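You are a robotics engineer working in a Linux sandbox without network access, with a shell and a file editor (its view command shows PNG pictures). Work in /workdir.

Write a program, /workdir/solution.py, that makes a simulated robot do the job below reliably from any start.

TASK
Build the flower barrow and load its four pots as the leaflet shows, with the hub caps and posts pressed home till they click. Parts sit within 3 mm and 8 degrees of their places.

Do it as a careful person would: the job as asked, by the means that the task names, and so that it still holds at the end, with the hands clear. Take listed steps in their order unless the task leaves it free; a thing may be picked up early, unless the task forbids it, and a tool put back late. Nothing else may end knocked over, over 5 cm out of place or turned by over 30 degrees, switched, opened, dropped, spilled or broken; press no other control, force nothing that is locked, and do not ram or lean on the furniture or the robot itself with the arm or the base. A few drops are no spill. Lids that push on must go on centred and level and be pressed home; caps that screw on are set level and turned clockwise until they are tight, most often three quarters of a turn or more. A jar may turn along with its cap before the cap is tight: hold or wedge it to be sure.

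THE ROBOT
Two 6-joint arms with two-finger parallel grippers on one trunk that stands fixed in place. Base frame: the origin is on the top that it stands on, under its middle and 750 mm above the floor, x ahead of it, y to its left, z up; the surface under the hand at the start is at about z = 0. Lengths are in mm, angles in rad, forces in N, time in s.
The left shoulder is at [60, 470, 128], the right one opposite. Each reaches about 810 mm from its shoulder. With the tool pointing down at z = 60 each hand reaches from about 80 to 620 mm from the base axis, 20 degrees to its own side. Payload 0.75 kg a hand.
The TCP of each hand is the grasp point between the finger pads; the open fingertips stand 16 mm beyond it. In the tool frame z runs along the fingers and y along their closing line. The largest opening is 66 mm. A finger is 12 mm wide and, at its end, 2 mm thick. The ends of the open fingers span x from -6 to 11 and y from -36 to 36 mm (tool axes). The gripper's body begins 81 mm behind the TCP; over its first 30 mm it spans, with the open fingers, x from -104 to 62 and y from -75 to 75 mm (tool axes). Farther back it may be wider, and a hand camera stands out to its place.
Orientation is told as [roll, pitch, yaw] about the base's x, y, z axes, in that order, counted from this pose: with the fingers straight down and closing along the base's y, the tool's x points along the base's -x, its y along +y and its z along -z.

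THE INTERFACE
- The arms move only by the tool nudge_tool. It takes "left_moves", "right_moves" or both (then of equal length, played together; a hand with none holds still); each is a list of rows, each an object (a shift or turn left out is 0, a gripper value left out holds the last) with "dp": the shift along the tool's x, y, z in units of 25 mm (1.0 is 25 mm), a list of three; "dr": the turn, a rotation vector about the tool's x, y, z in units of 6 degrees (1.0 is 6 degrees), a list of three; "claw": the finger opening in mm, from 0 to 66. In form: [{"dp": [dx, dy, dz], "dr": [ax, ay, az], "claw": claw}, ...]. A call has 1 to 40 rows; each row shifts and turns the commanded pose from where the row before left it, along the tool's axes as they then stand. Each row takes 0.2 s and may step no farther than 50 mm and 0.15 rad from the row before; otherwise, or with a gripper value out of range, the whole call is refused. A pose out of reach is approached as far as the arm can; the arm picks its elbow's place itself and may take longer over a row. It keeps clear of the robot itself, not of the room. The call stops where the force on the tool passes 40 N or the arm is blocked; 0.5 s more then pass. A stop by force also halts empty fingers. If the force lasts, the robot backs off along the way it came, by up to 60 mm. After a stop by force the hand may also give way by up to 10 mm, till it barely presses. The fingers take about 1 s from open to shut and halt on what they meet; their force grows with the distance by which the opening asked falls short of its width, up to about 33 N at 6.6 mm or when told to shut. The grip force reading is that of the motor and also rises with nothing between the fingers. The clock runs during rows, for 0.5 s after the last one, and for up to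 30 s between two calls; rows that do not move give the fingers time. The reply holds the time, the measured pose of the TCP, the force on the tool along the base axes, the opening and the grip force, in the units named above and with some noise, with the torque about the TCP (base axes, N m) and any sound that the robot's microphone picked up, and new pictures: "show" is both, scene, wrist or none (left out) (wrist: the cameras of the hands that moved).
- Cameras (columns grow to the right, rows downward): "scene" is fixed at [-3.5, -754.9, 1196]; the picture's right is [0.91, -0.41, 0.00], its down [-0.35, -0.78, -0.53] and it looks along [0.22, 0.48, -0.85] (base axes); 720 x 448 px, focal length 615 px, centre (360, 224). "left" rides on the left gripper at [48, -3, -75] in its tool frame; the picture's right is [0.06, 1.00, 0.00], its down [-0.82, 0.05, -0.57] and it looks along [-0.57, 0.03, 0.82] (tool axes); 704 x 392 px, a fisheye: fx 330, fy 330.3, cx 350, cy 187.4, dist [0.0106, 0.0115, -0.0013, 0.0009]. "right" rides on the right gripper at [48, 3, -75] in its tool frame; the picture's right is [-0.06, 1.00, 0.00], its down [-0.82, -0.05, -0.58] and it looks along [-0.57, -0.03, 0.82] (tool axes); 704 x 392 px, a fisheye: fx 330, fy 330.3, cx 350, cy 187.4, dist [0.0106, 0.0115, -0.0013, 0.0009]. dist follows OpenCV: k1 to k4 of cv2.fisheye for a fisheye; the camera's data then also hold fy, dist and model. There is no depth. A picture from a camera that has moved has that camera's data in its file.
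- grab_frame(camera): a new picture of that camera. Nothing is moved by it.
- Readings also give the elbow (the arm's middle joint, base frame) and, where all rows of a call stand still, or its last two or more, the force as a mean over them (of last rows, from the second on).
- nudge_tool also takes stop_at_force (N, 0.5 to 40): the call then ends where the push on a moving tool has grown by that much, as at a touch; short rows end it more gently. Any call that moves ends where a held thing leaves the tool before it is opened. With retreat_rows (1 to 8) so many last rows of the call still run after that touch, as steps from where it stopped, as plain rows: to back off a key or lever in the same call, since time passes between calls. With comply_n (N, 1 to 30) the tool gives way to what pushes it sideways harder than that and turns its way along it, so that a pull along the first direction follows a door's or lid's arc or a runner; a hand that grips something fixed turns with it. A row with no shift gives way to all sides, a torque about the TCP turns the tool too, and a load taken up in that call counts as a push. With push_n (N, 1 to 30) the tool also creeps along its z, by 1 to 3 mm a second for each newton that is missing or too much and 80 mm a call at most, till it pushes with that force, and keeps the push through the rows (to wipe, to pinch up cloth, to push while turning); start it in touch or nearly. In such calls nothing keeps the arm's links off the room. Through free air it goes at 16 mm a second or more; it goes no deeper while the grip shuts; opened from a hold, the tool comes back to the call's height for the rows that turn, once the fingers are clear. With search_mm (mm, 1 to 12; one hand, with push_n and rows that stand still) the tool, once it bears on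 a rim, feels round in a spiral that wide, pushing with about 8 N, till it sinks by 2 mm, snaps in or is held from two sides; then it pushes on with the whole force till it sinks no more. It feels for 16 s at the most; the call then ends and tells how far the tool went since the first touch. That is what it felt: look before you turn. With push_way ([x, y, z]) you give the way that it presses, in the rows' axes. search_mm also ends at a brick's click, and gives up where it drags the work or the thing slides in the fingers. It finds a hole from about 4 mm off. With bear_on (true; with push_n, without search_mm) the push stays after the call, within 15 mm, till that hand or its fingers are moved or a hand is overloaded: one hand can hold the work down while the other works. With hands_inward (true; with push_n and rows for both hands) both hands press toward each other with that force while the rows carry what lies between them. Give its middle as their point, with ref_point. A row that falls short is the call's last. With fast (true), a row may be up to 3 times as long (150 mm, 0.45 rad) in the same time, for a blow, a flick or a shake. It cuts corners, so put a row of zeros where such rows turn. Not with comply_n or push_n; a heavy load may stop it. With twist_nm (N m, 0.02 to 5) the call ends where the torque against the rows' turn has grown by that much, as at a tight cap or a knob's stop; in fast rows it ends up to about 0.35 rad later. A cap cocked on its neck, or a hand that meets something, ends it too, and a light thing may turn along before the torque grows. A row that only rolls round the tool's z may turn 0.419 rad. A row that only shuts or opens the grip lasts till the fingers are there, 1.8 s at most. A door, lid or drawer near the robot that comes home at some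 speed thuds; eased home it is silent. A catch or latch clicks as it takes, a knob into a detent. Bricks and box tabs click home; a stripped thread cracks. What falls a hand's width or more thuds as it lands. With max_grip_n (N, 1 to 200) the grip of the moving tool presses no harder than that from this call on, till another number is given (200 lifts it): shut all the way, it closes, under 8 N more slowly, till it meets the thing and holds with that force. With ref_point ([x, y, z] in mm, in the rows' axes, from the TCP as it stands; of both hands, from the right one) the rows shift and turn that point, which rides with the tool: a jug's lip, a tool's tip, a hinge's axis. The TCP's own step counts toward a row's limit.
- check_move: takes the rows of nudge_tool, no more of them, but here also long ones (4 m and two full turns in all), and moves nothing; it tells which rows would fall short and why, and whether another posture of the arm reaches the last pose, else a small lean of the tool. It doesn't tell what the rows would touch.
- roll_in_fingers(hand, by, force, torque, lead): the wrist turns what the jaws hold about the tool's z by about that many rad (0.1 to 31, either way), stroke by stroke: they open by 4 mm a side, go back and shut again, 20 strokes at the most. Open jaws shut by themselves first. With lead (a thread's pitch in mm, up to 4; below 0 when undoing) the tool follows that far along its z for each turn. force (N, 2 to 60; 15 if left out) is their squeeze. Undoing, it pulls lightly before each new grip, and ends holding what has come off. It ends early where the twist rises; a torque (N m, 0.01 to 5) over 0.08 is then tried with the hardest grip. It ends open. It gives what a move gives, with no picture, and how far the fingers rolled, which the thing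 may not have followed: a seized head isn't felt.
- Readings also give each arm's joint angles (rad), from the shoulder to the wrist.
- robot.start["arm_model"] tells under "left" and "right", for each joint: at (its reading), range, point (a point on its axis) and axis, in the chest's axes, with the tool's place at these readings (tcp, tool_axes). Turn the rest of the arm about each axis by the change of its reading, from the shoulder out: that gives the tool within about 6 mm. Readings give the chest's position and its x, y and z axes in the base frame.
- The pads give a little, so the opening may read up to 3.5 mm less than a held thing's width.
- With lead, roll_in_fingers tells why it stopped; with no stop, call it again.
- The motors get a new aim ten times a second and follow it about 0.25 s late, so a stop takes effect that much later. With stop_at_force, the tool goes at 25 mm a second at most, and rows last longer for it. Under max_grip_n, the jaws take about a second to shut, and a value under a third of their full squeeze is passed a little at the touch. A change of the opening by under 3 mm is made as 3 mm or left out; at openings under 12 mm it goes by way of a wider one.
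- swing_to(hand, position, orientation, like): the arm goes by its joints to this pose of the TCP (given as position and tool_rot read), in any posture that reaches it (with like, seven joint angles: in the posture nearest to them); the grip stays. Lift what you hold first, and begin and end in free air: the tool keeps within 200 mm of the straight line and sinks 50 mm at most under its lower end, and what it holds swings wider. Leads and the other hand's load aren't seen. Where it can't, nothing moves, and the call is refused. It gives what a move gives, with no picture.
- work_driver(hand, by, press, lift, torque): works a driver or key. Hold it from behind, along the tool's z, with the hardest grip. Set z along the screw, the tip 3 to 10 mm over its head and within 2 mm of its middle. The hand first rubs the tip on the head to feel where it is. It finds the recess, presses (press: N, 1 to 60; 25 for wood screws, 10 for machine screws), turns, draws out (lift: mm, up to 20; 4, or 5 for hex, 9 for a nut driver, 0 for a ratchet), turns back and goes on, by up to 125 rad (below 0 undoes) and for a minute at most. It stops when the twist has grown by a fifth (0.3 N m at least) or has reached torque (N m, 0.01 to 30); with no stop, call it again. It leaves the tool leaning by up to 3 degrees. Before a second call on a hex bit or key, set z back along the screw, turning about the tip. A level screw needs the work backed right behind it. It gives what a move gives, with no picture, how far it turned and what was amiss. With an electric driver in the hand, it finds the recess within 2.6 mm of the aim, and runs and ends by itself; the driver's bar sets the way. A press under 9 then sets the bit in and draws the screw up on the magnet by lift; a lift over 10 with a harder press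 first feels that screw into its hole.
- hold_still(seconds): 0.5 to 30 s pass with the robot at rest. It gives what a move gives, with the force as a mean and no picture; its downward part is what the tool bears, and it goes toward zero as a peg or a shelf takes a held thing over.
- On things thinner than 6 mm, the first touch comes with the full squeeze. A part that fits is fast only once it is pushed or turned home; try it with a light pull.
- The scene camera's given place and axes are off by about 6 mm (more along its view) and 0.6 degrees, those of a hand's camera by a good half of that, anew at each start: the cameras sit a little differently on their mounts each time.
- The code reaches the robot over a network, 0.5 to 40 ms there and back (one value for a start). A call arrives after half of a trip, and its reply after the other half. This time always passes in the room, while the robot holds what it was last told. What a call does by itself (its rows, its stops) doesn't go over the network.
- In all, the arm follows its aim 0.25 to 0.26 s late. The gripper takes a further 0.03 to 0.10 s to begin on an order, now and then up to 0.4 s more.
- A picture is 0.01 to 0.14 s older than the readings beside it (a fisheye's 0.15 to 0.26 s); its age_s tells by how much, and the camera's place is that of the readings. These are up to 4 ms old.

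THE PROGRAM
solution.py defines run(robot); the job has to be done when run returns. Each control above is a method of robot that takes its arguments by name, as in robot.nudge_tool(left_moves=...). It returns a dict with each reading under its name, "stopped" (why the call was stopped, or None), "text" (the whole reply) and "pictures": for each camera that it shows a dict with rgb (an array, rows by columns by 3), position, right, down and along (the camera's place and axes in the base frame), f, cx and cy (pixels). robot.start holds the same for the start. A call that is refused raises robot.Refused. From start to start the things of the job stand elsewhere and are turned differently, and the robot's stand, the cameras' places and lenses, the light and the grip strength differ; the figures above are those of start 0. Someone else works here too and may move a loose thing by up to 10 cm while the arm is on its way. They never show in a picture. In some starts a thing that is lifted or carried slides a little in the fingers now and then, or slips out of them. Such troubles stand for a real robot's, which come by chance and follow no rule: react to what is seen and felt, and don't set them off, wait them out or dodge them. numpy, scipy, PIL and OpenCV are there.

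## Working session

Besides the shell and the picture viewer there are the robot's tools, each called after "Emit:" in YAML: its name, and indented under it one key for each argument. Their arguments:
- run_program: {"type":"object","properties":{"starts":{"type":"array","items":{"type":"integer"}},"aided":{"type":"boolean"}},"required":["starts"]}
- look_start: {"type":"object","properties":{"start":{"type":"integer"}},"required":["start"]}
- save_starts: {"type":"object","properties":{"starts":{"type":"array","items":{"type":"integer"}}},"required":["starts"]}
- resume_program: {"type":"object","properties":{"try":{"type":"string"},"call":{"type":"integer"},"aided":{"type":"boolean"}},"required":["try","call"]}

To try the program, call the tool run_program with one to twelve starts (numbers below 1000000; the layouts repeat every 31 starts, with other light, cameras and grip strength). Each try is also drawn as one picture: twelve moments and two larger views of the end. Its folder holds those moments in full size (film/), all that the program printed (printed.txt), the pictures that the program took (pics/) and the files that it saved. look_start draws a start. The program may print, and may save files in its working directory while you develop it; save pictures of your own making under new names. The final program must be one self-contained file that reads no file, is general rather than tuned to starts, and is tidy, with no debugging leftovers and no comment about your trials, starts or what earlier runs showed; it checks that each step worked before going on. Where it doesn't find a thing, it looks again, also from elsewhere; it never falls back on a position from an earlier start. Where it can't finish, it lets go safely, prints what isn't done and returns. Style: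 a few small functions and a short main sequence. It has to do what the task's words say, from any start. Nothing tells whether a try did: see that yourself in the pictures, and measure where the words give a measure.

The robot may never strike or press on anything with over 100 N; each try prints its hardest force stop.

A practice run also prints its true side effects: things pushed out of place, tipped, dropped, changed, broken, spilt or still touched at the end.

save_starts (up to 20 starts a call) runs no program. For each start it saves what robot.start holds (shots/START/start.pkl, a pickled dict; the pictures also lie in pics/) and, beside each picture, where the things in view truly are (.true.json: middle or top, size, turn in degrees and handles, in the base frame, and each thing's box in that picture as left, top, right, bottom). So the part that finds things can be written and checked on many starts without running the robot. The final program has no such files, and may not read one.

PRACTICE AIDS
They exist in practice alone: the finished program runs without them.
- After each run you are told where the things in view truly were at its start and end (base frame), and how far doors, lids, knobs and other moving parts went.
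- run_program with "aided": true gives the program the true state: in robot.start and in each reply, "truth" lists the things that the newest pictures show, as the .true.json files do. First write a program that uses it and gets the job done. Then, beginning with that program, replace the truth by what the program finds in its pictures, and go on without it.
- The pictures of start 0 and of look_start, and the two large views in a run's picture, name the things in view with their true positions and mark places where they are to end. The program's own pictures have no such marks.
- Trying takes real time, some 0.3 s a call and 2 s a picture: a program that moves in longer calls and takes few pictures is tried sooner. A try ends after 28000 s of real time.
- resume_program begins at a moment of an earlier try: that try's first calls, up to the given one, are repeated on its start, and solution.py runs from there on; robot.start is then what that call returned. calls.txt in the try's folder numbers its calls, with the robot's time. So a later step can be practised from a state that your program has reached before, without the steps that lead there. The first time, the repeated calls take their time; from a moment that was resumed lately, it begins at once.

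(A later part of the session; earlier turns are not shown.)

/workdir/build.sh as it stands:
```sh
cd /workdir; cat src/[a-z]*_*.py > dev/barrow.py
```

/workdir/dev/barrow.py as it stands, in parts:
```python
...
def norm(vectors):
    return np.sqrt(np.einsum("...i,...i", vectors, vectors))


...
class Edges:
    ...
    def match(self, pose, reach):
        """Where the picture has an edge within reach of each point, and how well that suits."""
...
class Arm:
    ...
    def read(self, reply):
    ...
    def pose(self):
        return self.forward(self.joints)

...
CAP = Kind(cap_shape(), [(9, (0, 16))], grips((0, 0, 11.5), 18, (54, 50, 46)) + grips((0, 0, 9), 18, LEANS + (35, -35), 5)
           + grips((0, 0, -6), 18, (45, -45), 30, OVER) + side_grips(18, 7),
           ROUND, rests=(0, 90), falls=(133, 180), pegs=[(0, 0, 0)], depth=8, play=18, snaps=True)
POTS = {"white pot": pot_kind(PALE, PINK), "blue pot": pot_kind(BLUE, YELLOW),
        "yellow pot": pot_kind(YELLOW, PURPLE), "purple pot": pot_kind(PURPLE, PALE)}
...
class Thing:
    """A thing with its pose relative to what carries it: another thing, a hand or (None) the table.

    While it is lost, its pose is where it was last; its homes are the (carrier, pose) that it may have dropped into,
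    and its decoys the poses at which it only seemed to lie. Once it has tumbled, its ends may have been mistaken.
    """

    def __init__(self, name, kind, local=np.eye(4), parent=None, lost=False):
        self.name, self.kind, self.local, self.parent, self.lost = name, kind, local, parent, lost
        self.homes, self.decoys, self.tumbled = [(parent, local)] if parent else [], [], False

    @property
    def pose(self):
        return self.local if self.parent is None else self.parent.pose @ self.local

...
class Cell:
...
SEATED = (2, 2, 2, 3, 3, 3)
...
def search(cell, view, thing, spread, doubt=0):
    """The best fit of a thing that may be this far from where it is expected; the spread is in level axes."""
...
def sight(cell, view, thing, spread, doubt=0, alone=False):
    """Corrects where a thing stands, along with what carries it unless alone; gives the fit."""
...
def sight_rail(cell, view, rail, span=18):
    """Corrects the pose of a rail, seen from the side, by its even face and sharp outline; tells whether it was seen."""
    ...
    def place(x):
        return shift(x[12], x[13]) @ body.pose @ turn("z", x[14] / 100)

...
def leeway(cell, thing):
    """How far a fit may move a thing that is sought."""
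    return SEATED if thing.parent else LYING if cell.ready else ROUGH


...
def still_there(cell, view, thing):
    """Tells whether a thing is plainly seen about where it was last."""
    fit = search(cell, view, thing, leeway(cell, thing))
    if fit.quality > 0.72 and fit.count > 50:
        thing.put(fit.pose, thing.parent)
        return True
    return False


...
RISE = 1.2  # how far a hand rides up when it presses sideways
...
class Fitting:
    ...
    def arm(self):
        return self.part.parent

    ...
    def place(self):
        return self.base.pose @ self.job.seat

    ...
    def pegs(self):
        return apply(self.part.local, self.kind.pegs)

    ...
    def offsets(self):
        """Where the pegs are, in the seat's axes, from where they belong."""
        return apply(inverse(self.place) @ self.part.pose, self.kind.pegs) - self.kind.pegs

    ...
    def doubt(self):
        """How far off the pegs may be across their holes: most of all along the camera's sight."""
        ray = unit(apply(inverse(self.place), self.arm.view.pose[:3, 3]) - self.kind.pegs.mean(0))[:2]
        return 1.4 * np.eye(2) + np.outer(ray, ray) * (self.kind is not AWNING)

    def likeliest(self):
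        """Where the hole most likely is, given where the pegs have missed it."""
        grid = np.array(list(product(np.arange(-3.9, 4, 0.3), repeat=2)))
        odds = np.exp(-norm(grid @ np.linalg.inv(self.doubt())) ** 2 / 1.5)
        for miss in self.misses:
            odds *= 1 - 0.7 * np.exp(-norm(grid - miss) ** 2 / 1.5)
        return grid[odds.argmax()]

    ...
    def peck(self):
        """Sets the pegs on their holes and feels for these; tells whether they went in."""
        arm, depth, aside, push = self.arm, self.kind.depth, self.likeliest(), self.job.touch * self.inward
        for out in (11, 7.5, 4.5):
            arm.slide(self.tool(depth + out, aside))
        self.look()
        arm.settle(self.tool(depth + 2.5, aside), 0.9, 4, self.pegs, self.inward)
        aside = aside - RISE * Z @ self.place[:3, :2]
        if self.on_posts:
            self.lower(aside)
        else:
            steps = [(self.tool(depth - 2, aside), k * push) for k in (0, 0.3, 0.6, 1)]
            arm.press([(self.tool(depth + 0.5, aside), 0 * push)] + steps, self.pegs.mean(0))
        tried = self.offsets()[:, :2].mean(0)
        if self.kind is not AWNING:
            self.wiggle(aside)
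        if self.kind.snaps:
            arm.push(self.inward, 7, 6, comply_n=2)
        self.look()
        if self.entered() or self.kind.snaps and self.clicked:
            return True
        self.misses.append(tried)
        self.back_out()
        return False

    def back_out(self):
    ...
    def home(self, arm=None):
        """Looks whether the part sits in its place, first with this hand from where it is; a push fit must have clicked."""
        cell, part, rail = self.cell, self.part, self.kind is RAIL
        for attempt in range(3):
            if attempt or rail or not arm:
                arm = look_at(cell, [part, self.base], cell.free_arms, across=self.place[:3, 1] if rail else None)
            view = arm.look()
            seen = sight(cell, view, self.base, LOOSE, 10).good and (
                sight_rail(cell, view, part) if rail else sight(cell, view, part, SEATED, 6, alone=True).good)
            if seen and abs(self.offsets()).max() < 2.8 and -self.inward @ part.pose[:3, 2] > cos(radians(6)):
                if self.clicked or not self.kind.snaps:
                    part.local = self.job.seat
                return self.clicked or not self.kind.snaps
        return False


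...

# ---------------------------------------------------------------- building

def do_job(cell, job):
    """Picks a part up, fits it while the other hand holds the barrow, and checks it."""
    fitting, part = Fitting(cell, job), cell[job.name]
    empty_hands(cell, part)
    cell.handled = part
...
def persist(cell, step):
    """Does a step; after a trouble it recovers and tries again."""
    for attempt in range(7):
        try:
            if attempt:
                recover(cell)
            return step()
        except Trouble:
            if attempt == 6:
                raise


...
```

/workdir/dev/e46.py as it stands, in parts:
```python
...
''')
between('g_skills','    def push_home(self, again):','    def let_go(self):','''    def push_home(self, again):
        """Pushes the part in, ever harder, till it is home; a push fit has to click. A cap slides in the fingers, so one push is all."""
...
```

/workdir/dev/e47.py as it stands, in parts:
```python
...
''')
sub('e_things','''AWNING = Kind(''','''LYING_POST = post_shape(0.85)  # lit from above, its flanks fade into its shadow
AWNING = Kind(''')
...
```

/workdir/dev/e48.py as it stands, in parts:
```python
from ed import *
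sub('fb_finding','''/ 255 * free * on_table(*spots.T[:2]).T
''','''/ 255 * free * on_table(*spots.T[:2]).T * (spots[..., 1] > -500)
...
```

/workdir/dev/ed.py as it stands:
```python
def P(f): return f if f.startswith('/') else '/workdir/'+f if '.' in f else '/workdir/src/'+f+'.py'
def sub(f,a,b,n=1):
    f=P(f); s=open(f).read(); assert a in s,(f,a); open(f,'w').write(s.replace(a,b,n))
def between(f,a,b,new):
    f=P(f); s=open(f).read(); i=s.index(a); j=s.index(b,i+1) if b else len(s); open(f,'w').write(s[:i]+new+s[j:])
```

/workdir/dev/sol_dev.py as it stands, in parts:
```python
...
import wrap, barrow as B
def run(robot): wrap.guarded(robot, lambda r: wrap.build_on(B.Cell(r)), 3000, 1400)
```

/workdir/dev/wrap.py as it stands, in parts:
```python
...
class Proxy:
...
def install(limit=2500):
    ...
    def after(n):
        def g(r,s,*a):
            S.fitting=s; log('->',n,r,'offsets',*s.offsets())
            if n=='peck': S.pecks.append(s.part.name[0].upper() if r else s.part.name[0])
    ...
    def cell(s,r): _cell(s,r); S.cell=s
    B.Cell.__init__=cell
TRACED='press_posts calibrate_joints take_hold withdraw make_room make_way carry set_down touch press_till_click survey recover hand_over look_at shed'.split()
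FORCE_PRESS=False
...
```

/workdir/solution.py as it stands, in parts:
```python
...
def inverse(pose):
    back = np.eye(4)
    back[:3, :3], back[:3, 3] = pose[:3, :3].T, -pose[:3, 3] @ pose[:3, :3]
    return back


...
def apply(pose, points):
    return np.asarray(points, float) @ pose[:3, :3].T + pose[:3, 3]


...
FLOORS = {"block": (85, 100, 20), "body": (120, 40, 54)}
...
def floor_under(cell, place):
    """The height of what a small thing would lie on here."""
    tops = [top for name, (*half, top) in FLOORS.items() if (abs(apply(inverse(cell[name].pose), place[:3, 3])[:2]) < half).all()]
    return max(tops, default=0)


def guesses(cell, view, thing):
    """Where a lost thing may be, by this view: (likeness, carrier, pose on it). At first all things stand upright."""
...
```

```bash
cd /workdir/dev; cat > e3.py <<'E'
from ed import *
sub('g_skills','''sight_rail(cell, view, part) if rail else sight(cell, view, part, SEATED, 6, alone=True).good)
            if seen and abs(self.offsets()).max() < 2.8 and''','''sight_rail(cell, view, part, 3) if rail else sight(cell, view, part, SEATED, 6, alone=True).good)
            if seen and abs(self.offsets()).max() < (4.4 if rail else 2.8) and''')
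sub('fb_finding','''    """Tells whether a thing is plainly seen about where it was last."""
    fit = search(cell, view, thing, leeway(cell, thing))
    if fit.quality > 0.72 and''','''    """Tells whether a thing is plainly seen about where it was last; pots blur the edges of what carries them."""
    fit, laden = search(cell, view, thing, leeway(cell, thing)), any(cell[name].parent is thing for name in POTS)
    if fit.quality > (0.56 if laden else 0.72) and''')
E
python e3.py; cat > t45.py <<'E'
import glob,re,numpy as np,collections
np.set_printoptions(precision=1,suppress=True,linewidth=220)
V=lambda s:np.array(s.split(),float)
rows=[]
for d in sorted(glob.glob('/workdir/runs/02[3-7]_start*')):
    L=open(d+'/log.txt').read().split('\n'); job=None; cur=None; grip=None
    for i,l in enumerate(L):
        t=l[12:].strip()
        if t.startswith('=== JOB '): job=t[8:].split(' real')[0]
        if not job or not job.startswith('cap'): continue
        m=re.match(r'take_hold (\w+) cap . \[(.*?)\]',t)
        if m: h=V(m[2]); grip=(m[1][0],round(float(h[2]),1))
        if t=='approach': k=0
        if t=='peck': k+=1; cur=dict(d=d[-12:],call=l.split()[0],job=job,grip=grip,k=k,offs=[],loads=[],bodies=[],F=[])
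        if cur is None: continue
        m=re.match(r'offsets \[(.*?)\]',t)
        if m: cur['offs'].append(V(m[1]))
        m=re.match(r'sight_load cap.*moved \[(.*?)\].*est-true \[(.*?)\].*tilt (\S+)/(\d+)',t)
        if m: cur['loads'].append((V(m[2]),int(m[4])))
        m=re.match(r'search body.*est-true \[(.*?)\]',t)
        if m and len(cur['loads'])==1: cur['body']=V(m[1])
        m=re.match(r'-> peck (\w+)',t)
        if m: cur['ok']=m[1]=='True'; rows.append(cur); cur=None
by=collections.defaultdict(list)
for r in rows:
    if r['offs'] and len(r['loads'])==2 and 'body' in r:
        up=-1 if r['job']=='cap 1' else 1
        r['y0']=r['offs'][0][1]*up; r['bias']=r['body'][2]-r['loads'][0][0][2]; r['dt']=r['loads'][1][1]-r['loads'][0][1]; r['t0']=r['loads'][0][1]
        by[r['grip']].append(r)
for g,R in sorted(by.items(),key=str): print(g,len(R),'ok',sum(r['ok'] for r in R),'up at first press',np.percentile([r['y0'] for r in R],[10,50,90]),'true-est up',np.percentile([r['bias'] for r in R],[10,50,90]),'dtilt',np.percentile([r['dt'] for r in R],[0,10,50,90,100]))
for R in by.values():
    for r in R:
        if not r['ok'] or abs(r['dt'])>4: print(r['d'],r['call'],r['job'],r['grip'],r['k'],r['ok'],'bias %.1f'%r['bias'],'tilt',r['t0'],r['dt'],*[o*[1,-1 if r['job']=='cap 1' else 1,1] for o in r['offs']])
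E
python t45.py | cut -c1-200 | head -70
```

```text
('l', 16.0) 21 ok 6 up at first press [-1.3 -0.7  0.9] true-est up [-1.2 -0.5  0.5] dtilt [-12.  -5.   0.   3.   5.]
('l', 17.6) 2 ok 1 up at first press [-8.4 -4.2 -0. ] true-est up [-0.3  0.   0.4] dtilt [0.  0.6 3.  5.4 6. ]
('l', 20.8) 66 ok 31 up at first press [-1.8 -0.2  1.1] true-est up [-1.8  0.7  6.2] dtilt [-21.   -4.    0.    5.5  19. ]
('l', 21.3) 2 ok 2 up at first press [-0.3 -0.2 -0.1] true-est up [1.3 1.5 1.6] dtilt [-1. -1. -1. -1. -1.]
('l', 21.7) 4 ok 3 up at first press [-0.8 -0.2  1.1] true-est up [1.2 2.  2.7] dtilt [-11.   -8.9  -2.    0.    0. ]
('r', 16.0) 2 ok 2 up at first press [-0.   0.6  1.2] true-est up [-1.3 -1.2 -1.1] dtilt [1.  1.1 1.5 1.9 2. ]
('r', 20.8) 45 ok 39 up at first press [-0.9  0.4  1.3] true-est up [-0.6  0.6  1.3] dtilt [-18.   -4.6   0.    3.    6. ]
('r', 21.3) 14 ok 3 up at first press [-1.6 -0.5  1.6] true-est up [1.9 3.1 5.1] dtilt [-5. -1.  0.  1.  3.]
('r', 21.7) 3 ok 3 up at first press [-1.2 -0.8 -0.2] true-est up [1.2 1.8 2.4] dtilt [0.  0.  0.  0.8 1. ]
/023_start24 299 cap 1 ('l', 20.8) 1 True bias 0.4 tilt 90 -5 [0.8 0.5 6.1] [0.4 0.3 6. ] [ 0.8 -0.3  3.8] [ 0.7 -0.2  1. ]
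s/024_start6 225 cap 1 ('l', 20.8) 1 False bias 8.3 tilt 106 1 [0.6 0.3 7.7] [0.8 3.2 4.1] [0.8 3.3 2.7]
s/024_start6 235 cap 1 ('l', 20.8) 2 False bias 7.9 tilt 106 1 [-0.3 -2.9  9.5] [-0.1 -2.   9.1] [ 0.7 -2.1  9.2] [ 1.  -1.9  9. ]
s/024_start6 250 cap 1 ('l', 20.8) 3 False bias 9.0 tilt 107 0 [ 0.7 -1.6  8.3] [1.3 0.6 6.4] [1.8 2.2 3.6] [3.1 3.8 1.1]
s/024_start6 262 cap 1 ('l', 20.8) 4 False bias 10.0 tilt 103 1 [-1.   3.7  0.8] [-0.1  4.1  0.6]
s/024_start6 275 cap 1 ('l', 20.8) 1 False bias 10.3 tilt 100 0 [-0.2  3.1  1.7] [ 1.5  3.9 -0.1]
s/024_start6 397 cap 1 ('l', 20.8) 1 False bias 0.5 tilt 93 -4 [-0.6 -1.6  8.5] [-0.6 -2.2  7.9] [ 0.2 -3.2  8.3] [ 0.3 -3.   8. ]
s/024_start6 408 cap 1 ('l', 20.8) 2 False bias 4.6 tilt 94 1 [ 2.  -0.2 10.5] [ 2.1 -0.1 10.3] [ 2.2 -0.2 10.2] [ 2.3 -0.1 10.3]
s/024_start6 419 cap 1 ('l', 20.8) 3 False bias 4.5 tilt 94 -1 [-0.2 -0.6 10.7] [ 0.3 -0.4 10.6] [ 1.7 -1.2 10.7] [ 1.7 -1.1 10.6]
s/024_start6 430 cap 1 ('l', 20.8) 4 False bias 5.3 tilt 92 1 [ 0.6 -0.1 11.1] [ 0.1 -0.  10.7] [ 1.2 -0.1 10.8] [ 1.2  0.  10.7]
s/024_start6 464 cap 1 ('l', 20.8) 1 False bias -0.7 tilt 90 2 [4.5 7.9 5.9] [4.7 7.6 6.1] [5.9 7.3 5.7] [5.  7.7 5.4]
s/024_start6 479 cap 1 ('l', 20.8) 2 False bias 0.6 tilt 90 0 [ 0.3 -2.3  8.6] [ 0.1 -0.9  8.6] [ 0.3 -3.9  8.8] [ 0.6 -4.3  8.6]
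s/024_start6 494 cap 1 ('l', 20.8) 3 False bias -0.5 tilt 89 1 [ 0.1 -1.8  8.7] [ 0.5 -1.6  8.7] [ 0.4 -1.8  8.7] [ 0.5 -1.9  8.5]
s/024_start6 508 cap 1 ('l', 20.8) 4 False bias -0.1 tilt 89 1 [-0.4 -0.6  8.5] [-0.4 -0.5  8.5] [-0.2 -0.5  8.4] [-0.  -0.8  8.3]
s/024_start6 522 cap 1 ('l', 20.8) 1 False bias -2.1 tilt 93 -2 [ 0.3 -1.3  7.7] [ 0.7 -0.5  7.9] [ 0.6 -1.9  7.4] [ 0.8 -2.1  7.2]
s/024_start6 534 cap 1 ('l', 20.8) 2 False bias -0.6 tilt 83 5 [0.4 0.  8.1] [0.4 0.3 8.1] [ 0.6 -0.4  8.1] [ 0.8 -0.6  7.9]
s/024_start6 546 cap 1 ('l', 20.8) 3 False bias -0.4 tilt 87 -1 [0.8 1.3 8.8] [1.  1.7 8.8] [ 1.4 -0.4  8.3] [ 1.3 -0.5  8. ]
s/024_start6 558 cap 1 ('l', 20.8) 4 False bias -1.9 tilt 84 6 [-0.1 -1.2  7.4] [-0.3 -0.1  7.5] [-0.1 -2.   7.3] [ 0.  -2.1  7.2]
s/024_start6 593 cap 1 ('l', 20.8) 1 False bias -1.5 tilt 85 0 [-0.  -1.6  8.3] [-0.3 -2.   8.4] [ 0.6 -2.4  8.6] [ 0.7 -2.3  8.5]
s/024_start6 604 cap 1 ('l', 20.8) 2 False bias 0.4 tilt 83 19 [1.2 0.6 9.7] [1.  1.2 9.6] [1.9 1.2 9.6] [2.3 1.8 9.3]
s/024_start6 618 cap 1 ('l', 20.8) 3 False bias 0.6 tilt 92 -1 [ 0.   1.  11.2] [ 1.2  0.6 11.3] [ 1.1  0.6 11.2] [ 1.1  0.7 11. ]
s/024_start6 629 cap 1 ('l', 20.8) 4 False bias -3.9 tilt 78 1 [ 0.1 -0.8  9.1] [-1.5 -1.3  8.7] [-0.5 -1.8  8.5] [-0.4 -1.6  8.4]
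s/024_start6 642 cap 1 ('l', 20.8) 1 False bias -4.5 tilt 87 15 [-0.7 -2.1  8. ] [-0.6 -3.   7.6] [-0.7 -3.   7.7] [-0.2 -2.9  7.5]
s/024_start6 656 cap 1 ('l', 20.8) 2 False bias -3.9 tilt 102 0 [ 0.5 -0.2  9.1] [ 0.6 -1.3  8.8] [-0.6 -2.7  7.6] [-0.2 -2.6  7.5]
s/024_start6 668 cap 1 ('l', 20.8) 3 False bias -2.2 tilt 101 -9 [ 0.4  0.4 11.1] [-0.1  1.  11. ] [ 0.1  0.6 10.2] [ 0.2  1.  10. ]
s/024_start6 681 cap 1 ('l', 20.8) 4 False bias -2.6 tilt 94 5 [1.3 1.8 9.8] [1.1 2.2 9.7] [1.9 1.7 9.6] [2.2 2.8 9.1]
s/024_start6 737 cap 2 ('l', 20.8) 1 False bias 1.1 tilt 90 8 [-2.4 -4.5  6.1] [-1.8 -3.4  5.6] [-0.7 -1.8  5.6] [-0.3 -5.1  4.9]
s/024_start6 749 cap 2 ('l', 20.8) 2 False bias -0.1 tilt 90 11 [-0.2 -1.7  7.2] [-1.6 -2.2  6.8] [-1.4 -1.7  6.6] [-1.2 -5.5  5.7]
s/024_start6 761 cap 2 ('l', 20.8) 3 False bias -1.7 tilt 91 3 [-0.5 -1.5  7.6] [-1.8 -1.3  7.4] [-2.1 -0.8  7.2] [-1.2 -3.5  6.8]
s/024_start6 773 cap 2 ('l', 20.8) 4 False bias 2.3 tilt 91 -4 [-1.5 -0.6  8.6] [-2.1 -0.4  8.3] [-0.5  1.2  8. ] [-0.5  0.   8.1]
s/024_start6 787 cap 2 ('l', 20.8) 1 False bias -0.1 tilt 87 3 [-1.3 -2.3  8.9] [-2.3 -1.9  8.4] [-1.6 -1.1  8.5] [-0.3 -2.4  8.3]
s/024_start6 799 cap 2 ('l', 20.8) 2 False bias 1.0 tilt 87 0 [-0.8 -0.9  8.9] [-0.6 -1.3  9.8] [-0.9 -0.2  9.5] [-0.3 -1.4  8.5]
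s/024_start6 810 cap 2 ('l', 20.8) 3 False bias 2.4 tilt 86 1 [ 0.  -0.4  8.5] [-0.3 -1.2  8.6] [-1.  -0.4  8.7] [-0.1 -2.   8.3]
s/024_start6 823 cap 2 ('l', 20.8) 4 False bias 3.4 tilt 86 1 [-0.7  0.   8.2] [-1.4 -1.1  8.3] [-2.4  0.3  7.9] [-1.  -1.6  7.9]
s/024_start6 858 cap 2 ('l', 20.8) 1 True bias 1.7 tilt 87 5 [-0.4 -1.7  6.5] [-0.2 -1.7  2.3] [-0.8 -1.9  0.7]
026_start110 352 cap 1 ('l', 20.8) 1 True bias 0.4 tilt 89 -5 [ 0.3 -0.2  5.4] [-0.3  0.3  4.6] [-0.5 -0.   4.1] [-0.2 -0.1  2.6]
027_start121 245 cap 2 ('l', 20.8) 1 False bias -0.2 tilt 89 18 [ 0.8 -7.5  8.1] [ 0.3 -8.9  7.6] [ 1.7 -9.3  7.2] [-1.  -2.6  4.7]
027_start121 260 cap 2 ('l', 20.8) 2 True bias -0.3 tilt 77 15 [ 0.8 -1.7  7.8] [-0.5 -2.   7. ] [0.2 1.2 4.2] [-0.3  1.2  1.3]
027_start123 244 cap 2 ('l', 20.8) 1 False bias 0.7 tilt 89 -21 [-0.8  1.8  4.3] [-1.4  3.   2.8]
/023_start15 199 cap 1 ('r', 20.8) 1 False bias 0.7 tilt 88 -18 [-1.   1.   5.6] [0.3 0.3 5.7] [ 0.1 -1.5  4.5] [-0.4 -0.6  2.6]
/023_start15 255 cap 1 ('r', 20.8) 1 False bias -0.2 tilt 88 -5 [-0.1 -0.3  5.3] [ 0.2 -0.4  4.7] [ 0.4 -0.7  4.8] [0.4 0.1 1.9]
/023_start15 266 cap 1 ('r', 20.8) 2 False bias -0.5 tilt 88 -4 [-0.5  1.9  5. ] [-0.3  1.1  5.2] [0.1 0.3 5.1] [0.2 0.5 4.7]
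/023_start15 542 cap 1 ('r', 20.8) 1 False bias 5.0 tilt 170 5 [-0.2 -0.1  6.3] [-0.1  1.3  5.7] [-0.6  1.3  5.6] [-0.7  1.8  4.2]
/023_start15 556 cap 1 ('r', 20.8) 2 False bias 3.4 tilt 172 6 [-1.4  3.8  5.5] [-1.2  4.9  4.8] [-1.3  4.9  4.7] [-1.4  5.3  2.9]
s/023_start9 230 cap 1 ('r', 20.8) 1 True bias 0.8 tilt 89 -6 [ 0.2 -0.9  6.7] [-1.5 -0.4  4.3] [-1.4  0.2  1.4]
/024_start11 206 cap 1 ('r', 20.8) 1 True bias 0.5 tilt 89 -5 [-0.4  0.2  5.1] [-0.6 -0.2  4.1] [-0.3 -0.4  1.4]
025_start100 199 cap 1 ('r', 20.8) 1 False bias -0.3 tilt 89 0 [1.4 0.  7.8] [0.9 0.  6.6] [ 0.7 -0.   6.3] [0.6 0.2 6.1]
025_start100 214 cap 1 ('r', 20.8) 2 True bias 0.9 tilt 90 -10 [0.2 0.8 4.6] [-0.   0.6  3.5] [-0.3  1.   1.6]
027_start122 190 cap 1 ('r', 20.8) 1 True bias -1.3 tilt 89 6 [-0.8 -0.6  9.7] [-0.6 -0.8  8.7] [-0.6 -1.1  8.3] [ 0.3 -0.4  3.6]
/023_start15 334 cap 1 ('r', 21.3) 1 False bias 3.3 tilt 171 3 [-0.2 -0.3  7.7] [-0.7 -0.2  7.5] [-0.9 -0.1  7.5] [-0.8 -0.   7.4]
/023_start15 346 cap 1 ('r', 21.3) 2 False bias 3.0 tilt 172 -5 [ 2.  -2.8  8.2] [ 3.6 -7.7  6.5] [ 4.1 -5.9  6.4] [ 3.9 -5.9  6.1]
/023_start15 361 cap 1 ('r', 21.3) 3 False bias 3.6 tilt 170 1 [ 1.6 -1.8  7.8] [ 0.3 -2.8  8. ] [ 0.4 -4.2  7.8] [ 0.1 -4.2  7.7]
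/023_start15 373 cap 1 ('r', 21.3) 4 False bias 4.2 tilt 169 0 [-0.3  1.6  6.8] [-0.4  4.6  4.8] [0.3 5.7 3.9] [0.  5.7 3.6]
/023_start15 388 cap 1 ('r', 21.3) 1 False bias 4.2 tilt 170 0 [-1.7 -1.1  7.8] [-1.6 -1.7  7.9] [-1.3 -1.6  7.8] [-1.4 -1.7  7.7]
/023_start15 400 cap 1 ('r', 21.3) 2 False bias 5.2 tilt 169 0 [-0.8  1.8  5.9] [-0.   3.5  4.9] [2.1 2.8 5.1] [2.  2.8 5. ]
/023_start15 413 cap 1 ('r', 21.3) 3 False bias 5.9 tilt 169 0 [-2.   1.6  5.5] [0.3 3.6 4.7] [-0.5  3.   4.8] [-0.7  3.   4.7]
/023_start15 425 cap 1 ('r', 21.3) 4 False bias 4.9 tilt 169 1 [ 0.3 -1.   8. ] [ 0.1 -1.   7.9] [ 0.2 -1.2  7.8] [ 0.2 -1.3  7.8]
/023_start15 459 cap 1 ('r', 21.3) 1 False bias 2.6 tilt 134 0 [-0.8 -0.7  8.2] [-2.4 -1.9  8.2] [-1.8 -1.9  8.2] [-2.1 -2.1  8. ]
/023_start15 470 cap 1 ('r', 21.3) 2 False bias 2.8 tilt 133 0 [-0.5  1.4  7.4] [-0.9  1.7  7.2] [-0.7  2.5  6.6] [-1.   2.6  6.4]
/023_start15 483 cap 1 ('r', 21.3) 3 False bias 2.7 tilt 133 0 [ 0.7 -0.3  8. ] [-0.4 -0.1  7.6] [-0.5  0.5  7.1] [-0.6  0.6  7.1]
027_start122 260 cap 2 ('l', 21.7) 1 False bias 1.0 tilt 90 -11 [0.3 1.5 8. ] [0.3 2.1 6.1] [0.3 2.4 5.7] [0.1 2.3 5.6]
```

```bash
cd /workdir/dev; cat > e4.py <<'E'
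from ed import *
sub('e_things','''    and its decoys the poses at which it only seemed to lie. Once it has tumbled, its ends may have been mistaken.
''','''    and its decoys the poses at which it only seemed to lie. Once it has tumbled, its ends may have been mistaken.
    Its lure is how far, across its seat, that has been felt to lie from where it is seen.
''')
sub('e_things','''self.homes, self.decoys, self.tumbled = [(parent, local)] if parent else [], [], False''','''self.homes, self.decoys, self.tumbled, self.lure = [(parent, local)] if parent else [], [], False, np.zeros(2)''')
sub('g_skills','''np.exp(-norm(grid @ np.linalg.inv(self.doubt())) ** 2 / 1.5)''','''np.exp(-norm((grid - self.part.lure) @ np.linalg.inv(self.doubt())) ** 2 / 1.5)''')
sub('g_skills','''        aside = aside - RISE * Z @ self.place[:3, :2]
''','''        aside, held = aside - RISE * Z @ self.place[:3, :2], self.pegs[0]
''')
sub('g_skills','''        self.misses.append(tried)
''','''        self.misses.append(tried)
        if self.kind is CAP:  # the axle turns its mouth toward itself
            self.part.lure = np.clip(self.part.lure + arm.pose[:3, :3] @ (self.pegs[0] - held) @ self.place[:3, :2] / 2, -2, 2)
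''')
sub('i_main','''    for attempt in range(7):''','''    for attempt in range(TRIES):''')
sub('i_main','''            if attempt == 6:''','''            if attempt == TRIES - 1:''')
sub('i_main','''# ---------------------------------------------------------------- building

''','''# ---------------------------------------------------------------- building

TRIES = 10


''')
E
python e4.py; cd ..; sh build.sh; grep -n "can't be moved" runs/027_start127/log.txt runs/027_start130/log.txt | head -3 | cut -c1-150; ls runs/027_start127 runs/027_start130 | grep state | tr '\n' ' '; grep -h "=== JOB" runs/027_start127/log.txt | tail -n 12 | cut -c1-40 | tr '\n' ' ';  grep -h "=== JOB" runs/027_start130/log.txt | tail -n 9 | cut -c1-40| tr '\n' ' '; grep -h "examined" runs/027_start127/log.txt runs/027_start130/log.txt | grep -v "t0 last" | cut -c1-200 | head
```

```text
runs/027_start127/log.txt:1147: 562 1178.4       TROUBLE the post 2 can't be moved
runs/027_start130/log.txt:1559: 722 1538.1       TROUBLE the sign can't be moved
runs/027_start130/log.txt:1646: 755 1629.0       TROUBLE the sign can't be moved
state_134.pkl state_174.pkl state_217.pkl state_277.pkl state_320.pkl state_346.pkl state_376.pkl state_403.pkl state_430.pkl state_462.pkl state_492.pkl state_530.pkl state_562.pkl state_623.pkl state_642.pkl state_657.pkl state_677.pkl state_693.pkl state_136.pkl state_193.pkl state_276.pkl state_318.pkl state_344.pkl state_372.pkl state_398.pkl state_422.pkl state_453.pkl state_499.pkl state_526.pkl state_565.pkl state_591.pkl state_624.pkl state_722.pkl state_755.pkl state_785.pkl state_807.pkl state_830.pkl state_93.pkl  403  870.5 === JOB purple pot real 1147  430  913.3 === JOB rail 1 real 1188s cp  462  979.4 === JOB rail 2 real 1246s cp  492 1040.9 === JOB post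 1 real 1306s cp  530 1114.1 === JOB post 2 real 1404s cp  562 1178.4 === JOB post 2 real 1455s cp  623 1343.1 === JOB post 2 real 1611s cp  642 1390.2 === JOB post 2 real 1655s cp  657 1423.3 === JOB post 2 real 1682s cp  677 1467.1 === JOB post 2 real 1730s cp  693 1506.4 === JOB post 2 real 1780s cp     log('=== JOB',j.name,'real %.0fs cpu  526 1098.6 === JOB post 1 real 1359s cp  565 1173.4 === JOB post 2 real 1467s cp  591 1217.8 === JOB awning real 1516s cp  624 1273.7 === JOB sign real 1578s cpu   722 1538.1 === JOB sign real 1800s cpu   755 1629.0 === JOB sign real 1873s cpu   785 1708.8 === JOB sign real 1938s cpu   807 1759.2 === JOB sign real 1974s cpu   830 1814.3 === JOB sign real 2016s cpu   560 1174.3         -> examined q 0.81 [225.  -28.9  59.9]  [est-true [ 71.  -55.2 -48.1] yaw 43.2 tilt 90.0/0] 148/0.81/t89 145/0.77/t90 119/0.72/t89 last 151/0.79/t89
 581 1225.2         -> examined q 0.52 [212.3  35.3   5.9]  [est-true [  58.3    8.8 -102.1] yaw 43.4 tilt 90.0/0] 35/0.52/t89 35/0.50/t89 -19/0.48/t90 last 37/0.55/t98
 623 1343.1         -> examined q 0.89 [287.5 240.3   3.4]  [est-true [-92.5  25.2 -16.4] yaw 57.2 tilt 90.8/106] -54/0.39/t89 -54/0.39/t90 -74/0.38/t90 last 69/0.89/t90
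 671 1392.0         -> examined q 0.00 [233.6 -40.4   9. ]  [est-true [-72.4 -57.4  -0.5] yaw -9.5 tilt 0.0/180] -268/0.00/t0 -268/0.00/t0 -268/0.00/t0 -289/0.01/t90 last -258/0.01/t3
 722 1538.1         -> examined q 0.67 [302.5  18.9   0.4]  [est-true [-3.4  2.1 -9.1] yaw 0.7 tilt 1.8/180] -63/0.39/t0 -63/0.40/t0 -102/0.38/t90 -103/0.37/t90 last 100/0.67/t1
 741 1583.1         -> examined q 0.39 [294.3   1.6   2. ]  [est-true [ -8.6  -8.6 -15. ] yaw 0.5 tilt 90.0/180] -71/0.39/t89 -71/0.39/t90 -101/0.34/t0 -105/0.34/t90 last -49/0.40/t69
 785 1708.8         -> examined q 0.66 [302.2  19.4   0.2]  [est-true [-3.8  2.6 -9.3] yaw 0.6 tilt 1.5/180] -60/0.41/t0 -60/0.41/t0 -77/0.38/t0 -146/0.27/t90 last 92/0.66/t1
 824 1793.8         -> examined q 0.13 [271.6 -87.6   9. ]  [est-true [ -34.4 -104.6   -0.5] yaw 28.5 tilt 0.0/180] -243/0.13/t0 -244/0.13/t0 -249/0.12/t0 -264/0.06/t90 last -233/0.09/t10
 854 1871.9         -> examined q 0.45 [214.5 -14.1  27.1]  [est-true [-93.9 -33.4  16.8] yaw -15.0 tilt 26.8/180] -183/0.21/t0 -184/0.21/t0 -261/0.05/t90 -264/0.03/t90 last -62/0.45/t26
 866 1902.1         -> examined q 0.66 [302.5  18.9   0.1]  [est-true [-3.4  2.1 -9.4] yaw 0.1 tilt 1.6/180] -60/0.41/t0 -64/0.39/t0 -65/0.39/t0 -130/0.26/t90 last 96/0.66/t1
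```

```bash
cd /workdir/dev; cat > e5.py <<'E'
from ed import *
between('fb_finding','def floor_under(','def guesses(','''def floor_under(cell, place):
    """The height of what a small thing would lie on here; with the last pot in, the deck has no room for it."""
    tops = [top for name, (*half, top) in FLOORS.items()
            if (abs(apply(inverse(cell[name].pose), place[:3, 3])[:2]) < half).all() and cell["purple pot"].parent is not cell[name]]
    return max(tops, default=0)


''')
E
python e5.py; cd ..; sh build.sh; cd dev; sed -i "s/log('->',n,r,'offsets',\*s.offsets())/log('->',n,r,'offsets',*s.offsets(),*(['lure',s.part.lure] if n=='peck' and s.kind is B.CAP else []))/; s/press_posts calibrate_joints/press_posts set_free calibrate_joints/" wrap.py; timeout 100 python dry.py 3 | cut -c1-200; cp sol_dev.py ../solution.py; sed -i 's/3000, 1400/3600, 1500/' ../solution.py; cat ../solution.py; diff -r ../src_028 ../src | grep -c '^[<>]'
```

```text
3 10/16s OK R:bluepot ->(320,-340,0) R:cap2 ->(320,-215,0) L:body ->(230,10,-150) [0,0/38] [dy 46] [0,0/38] [dy 144] [-50,0/0] [dy 185] L:cap2 [-50,0/20] [dy 199] [dy 143] [-60,0/20] [88,0/20] [-60,0/
import sys; sys.path.insert(0,'/workdir/dev')
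import wrap, barrow as B
def run(robot): wrap.guarded(robot, lambda r: wrap.build_on(B.Cell(r)), 3600, 1500)
37
```

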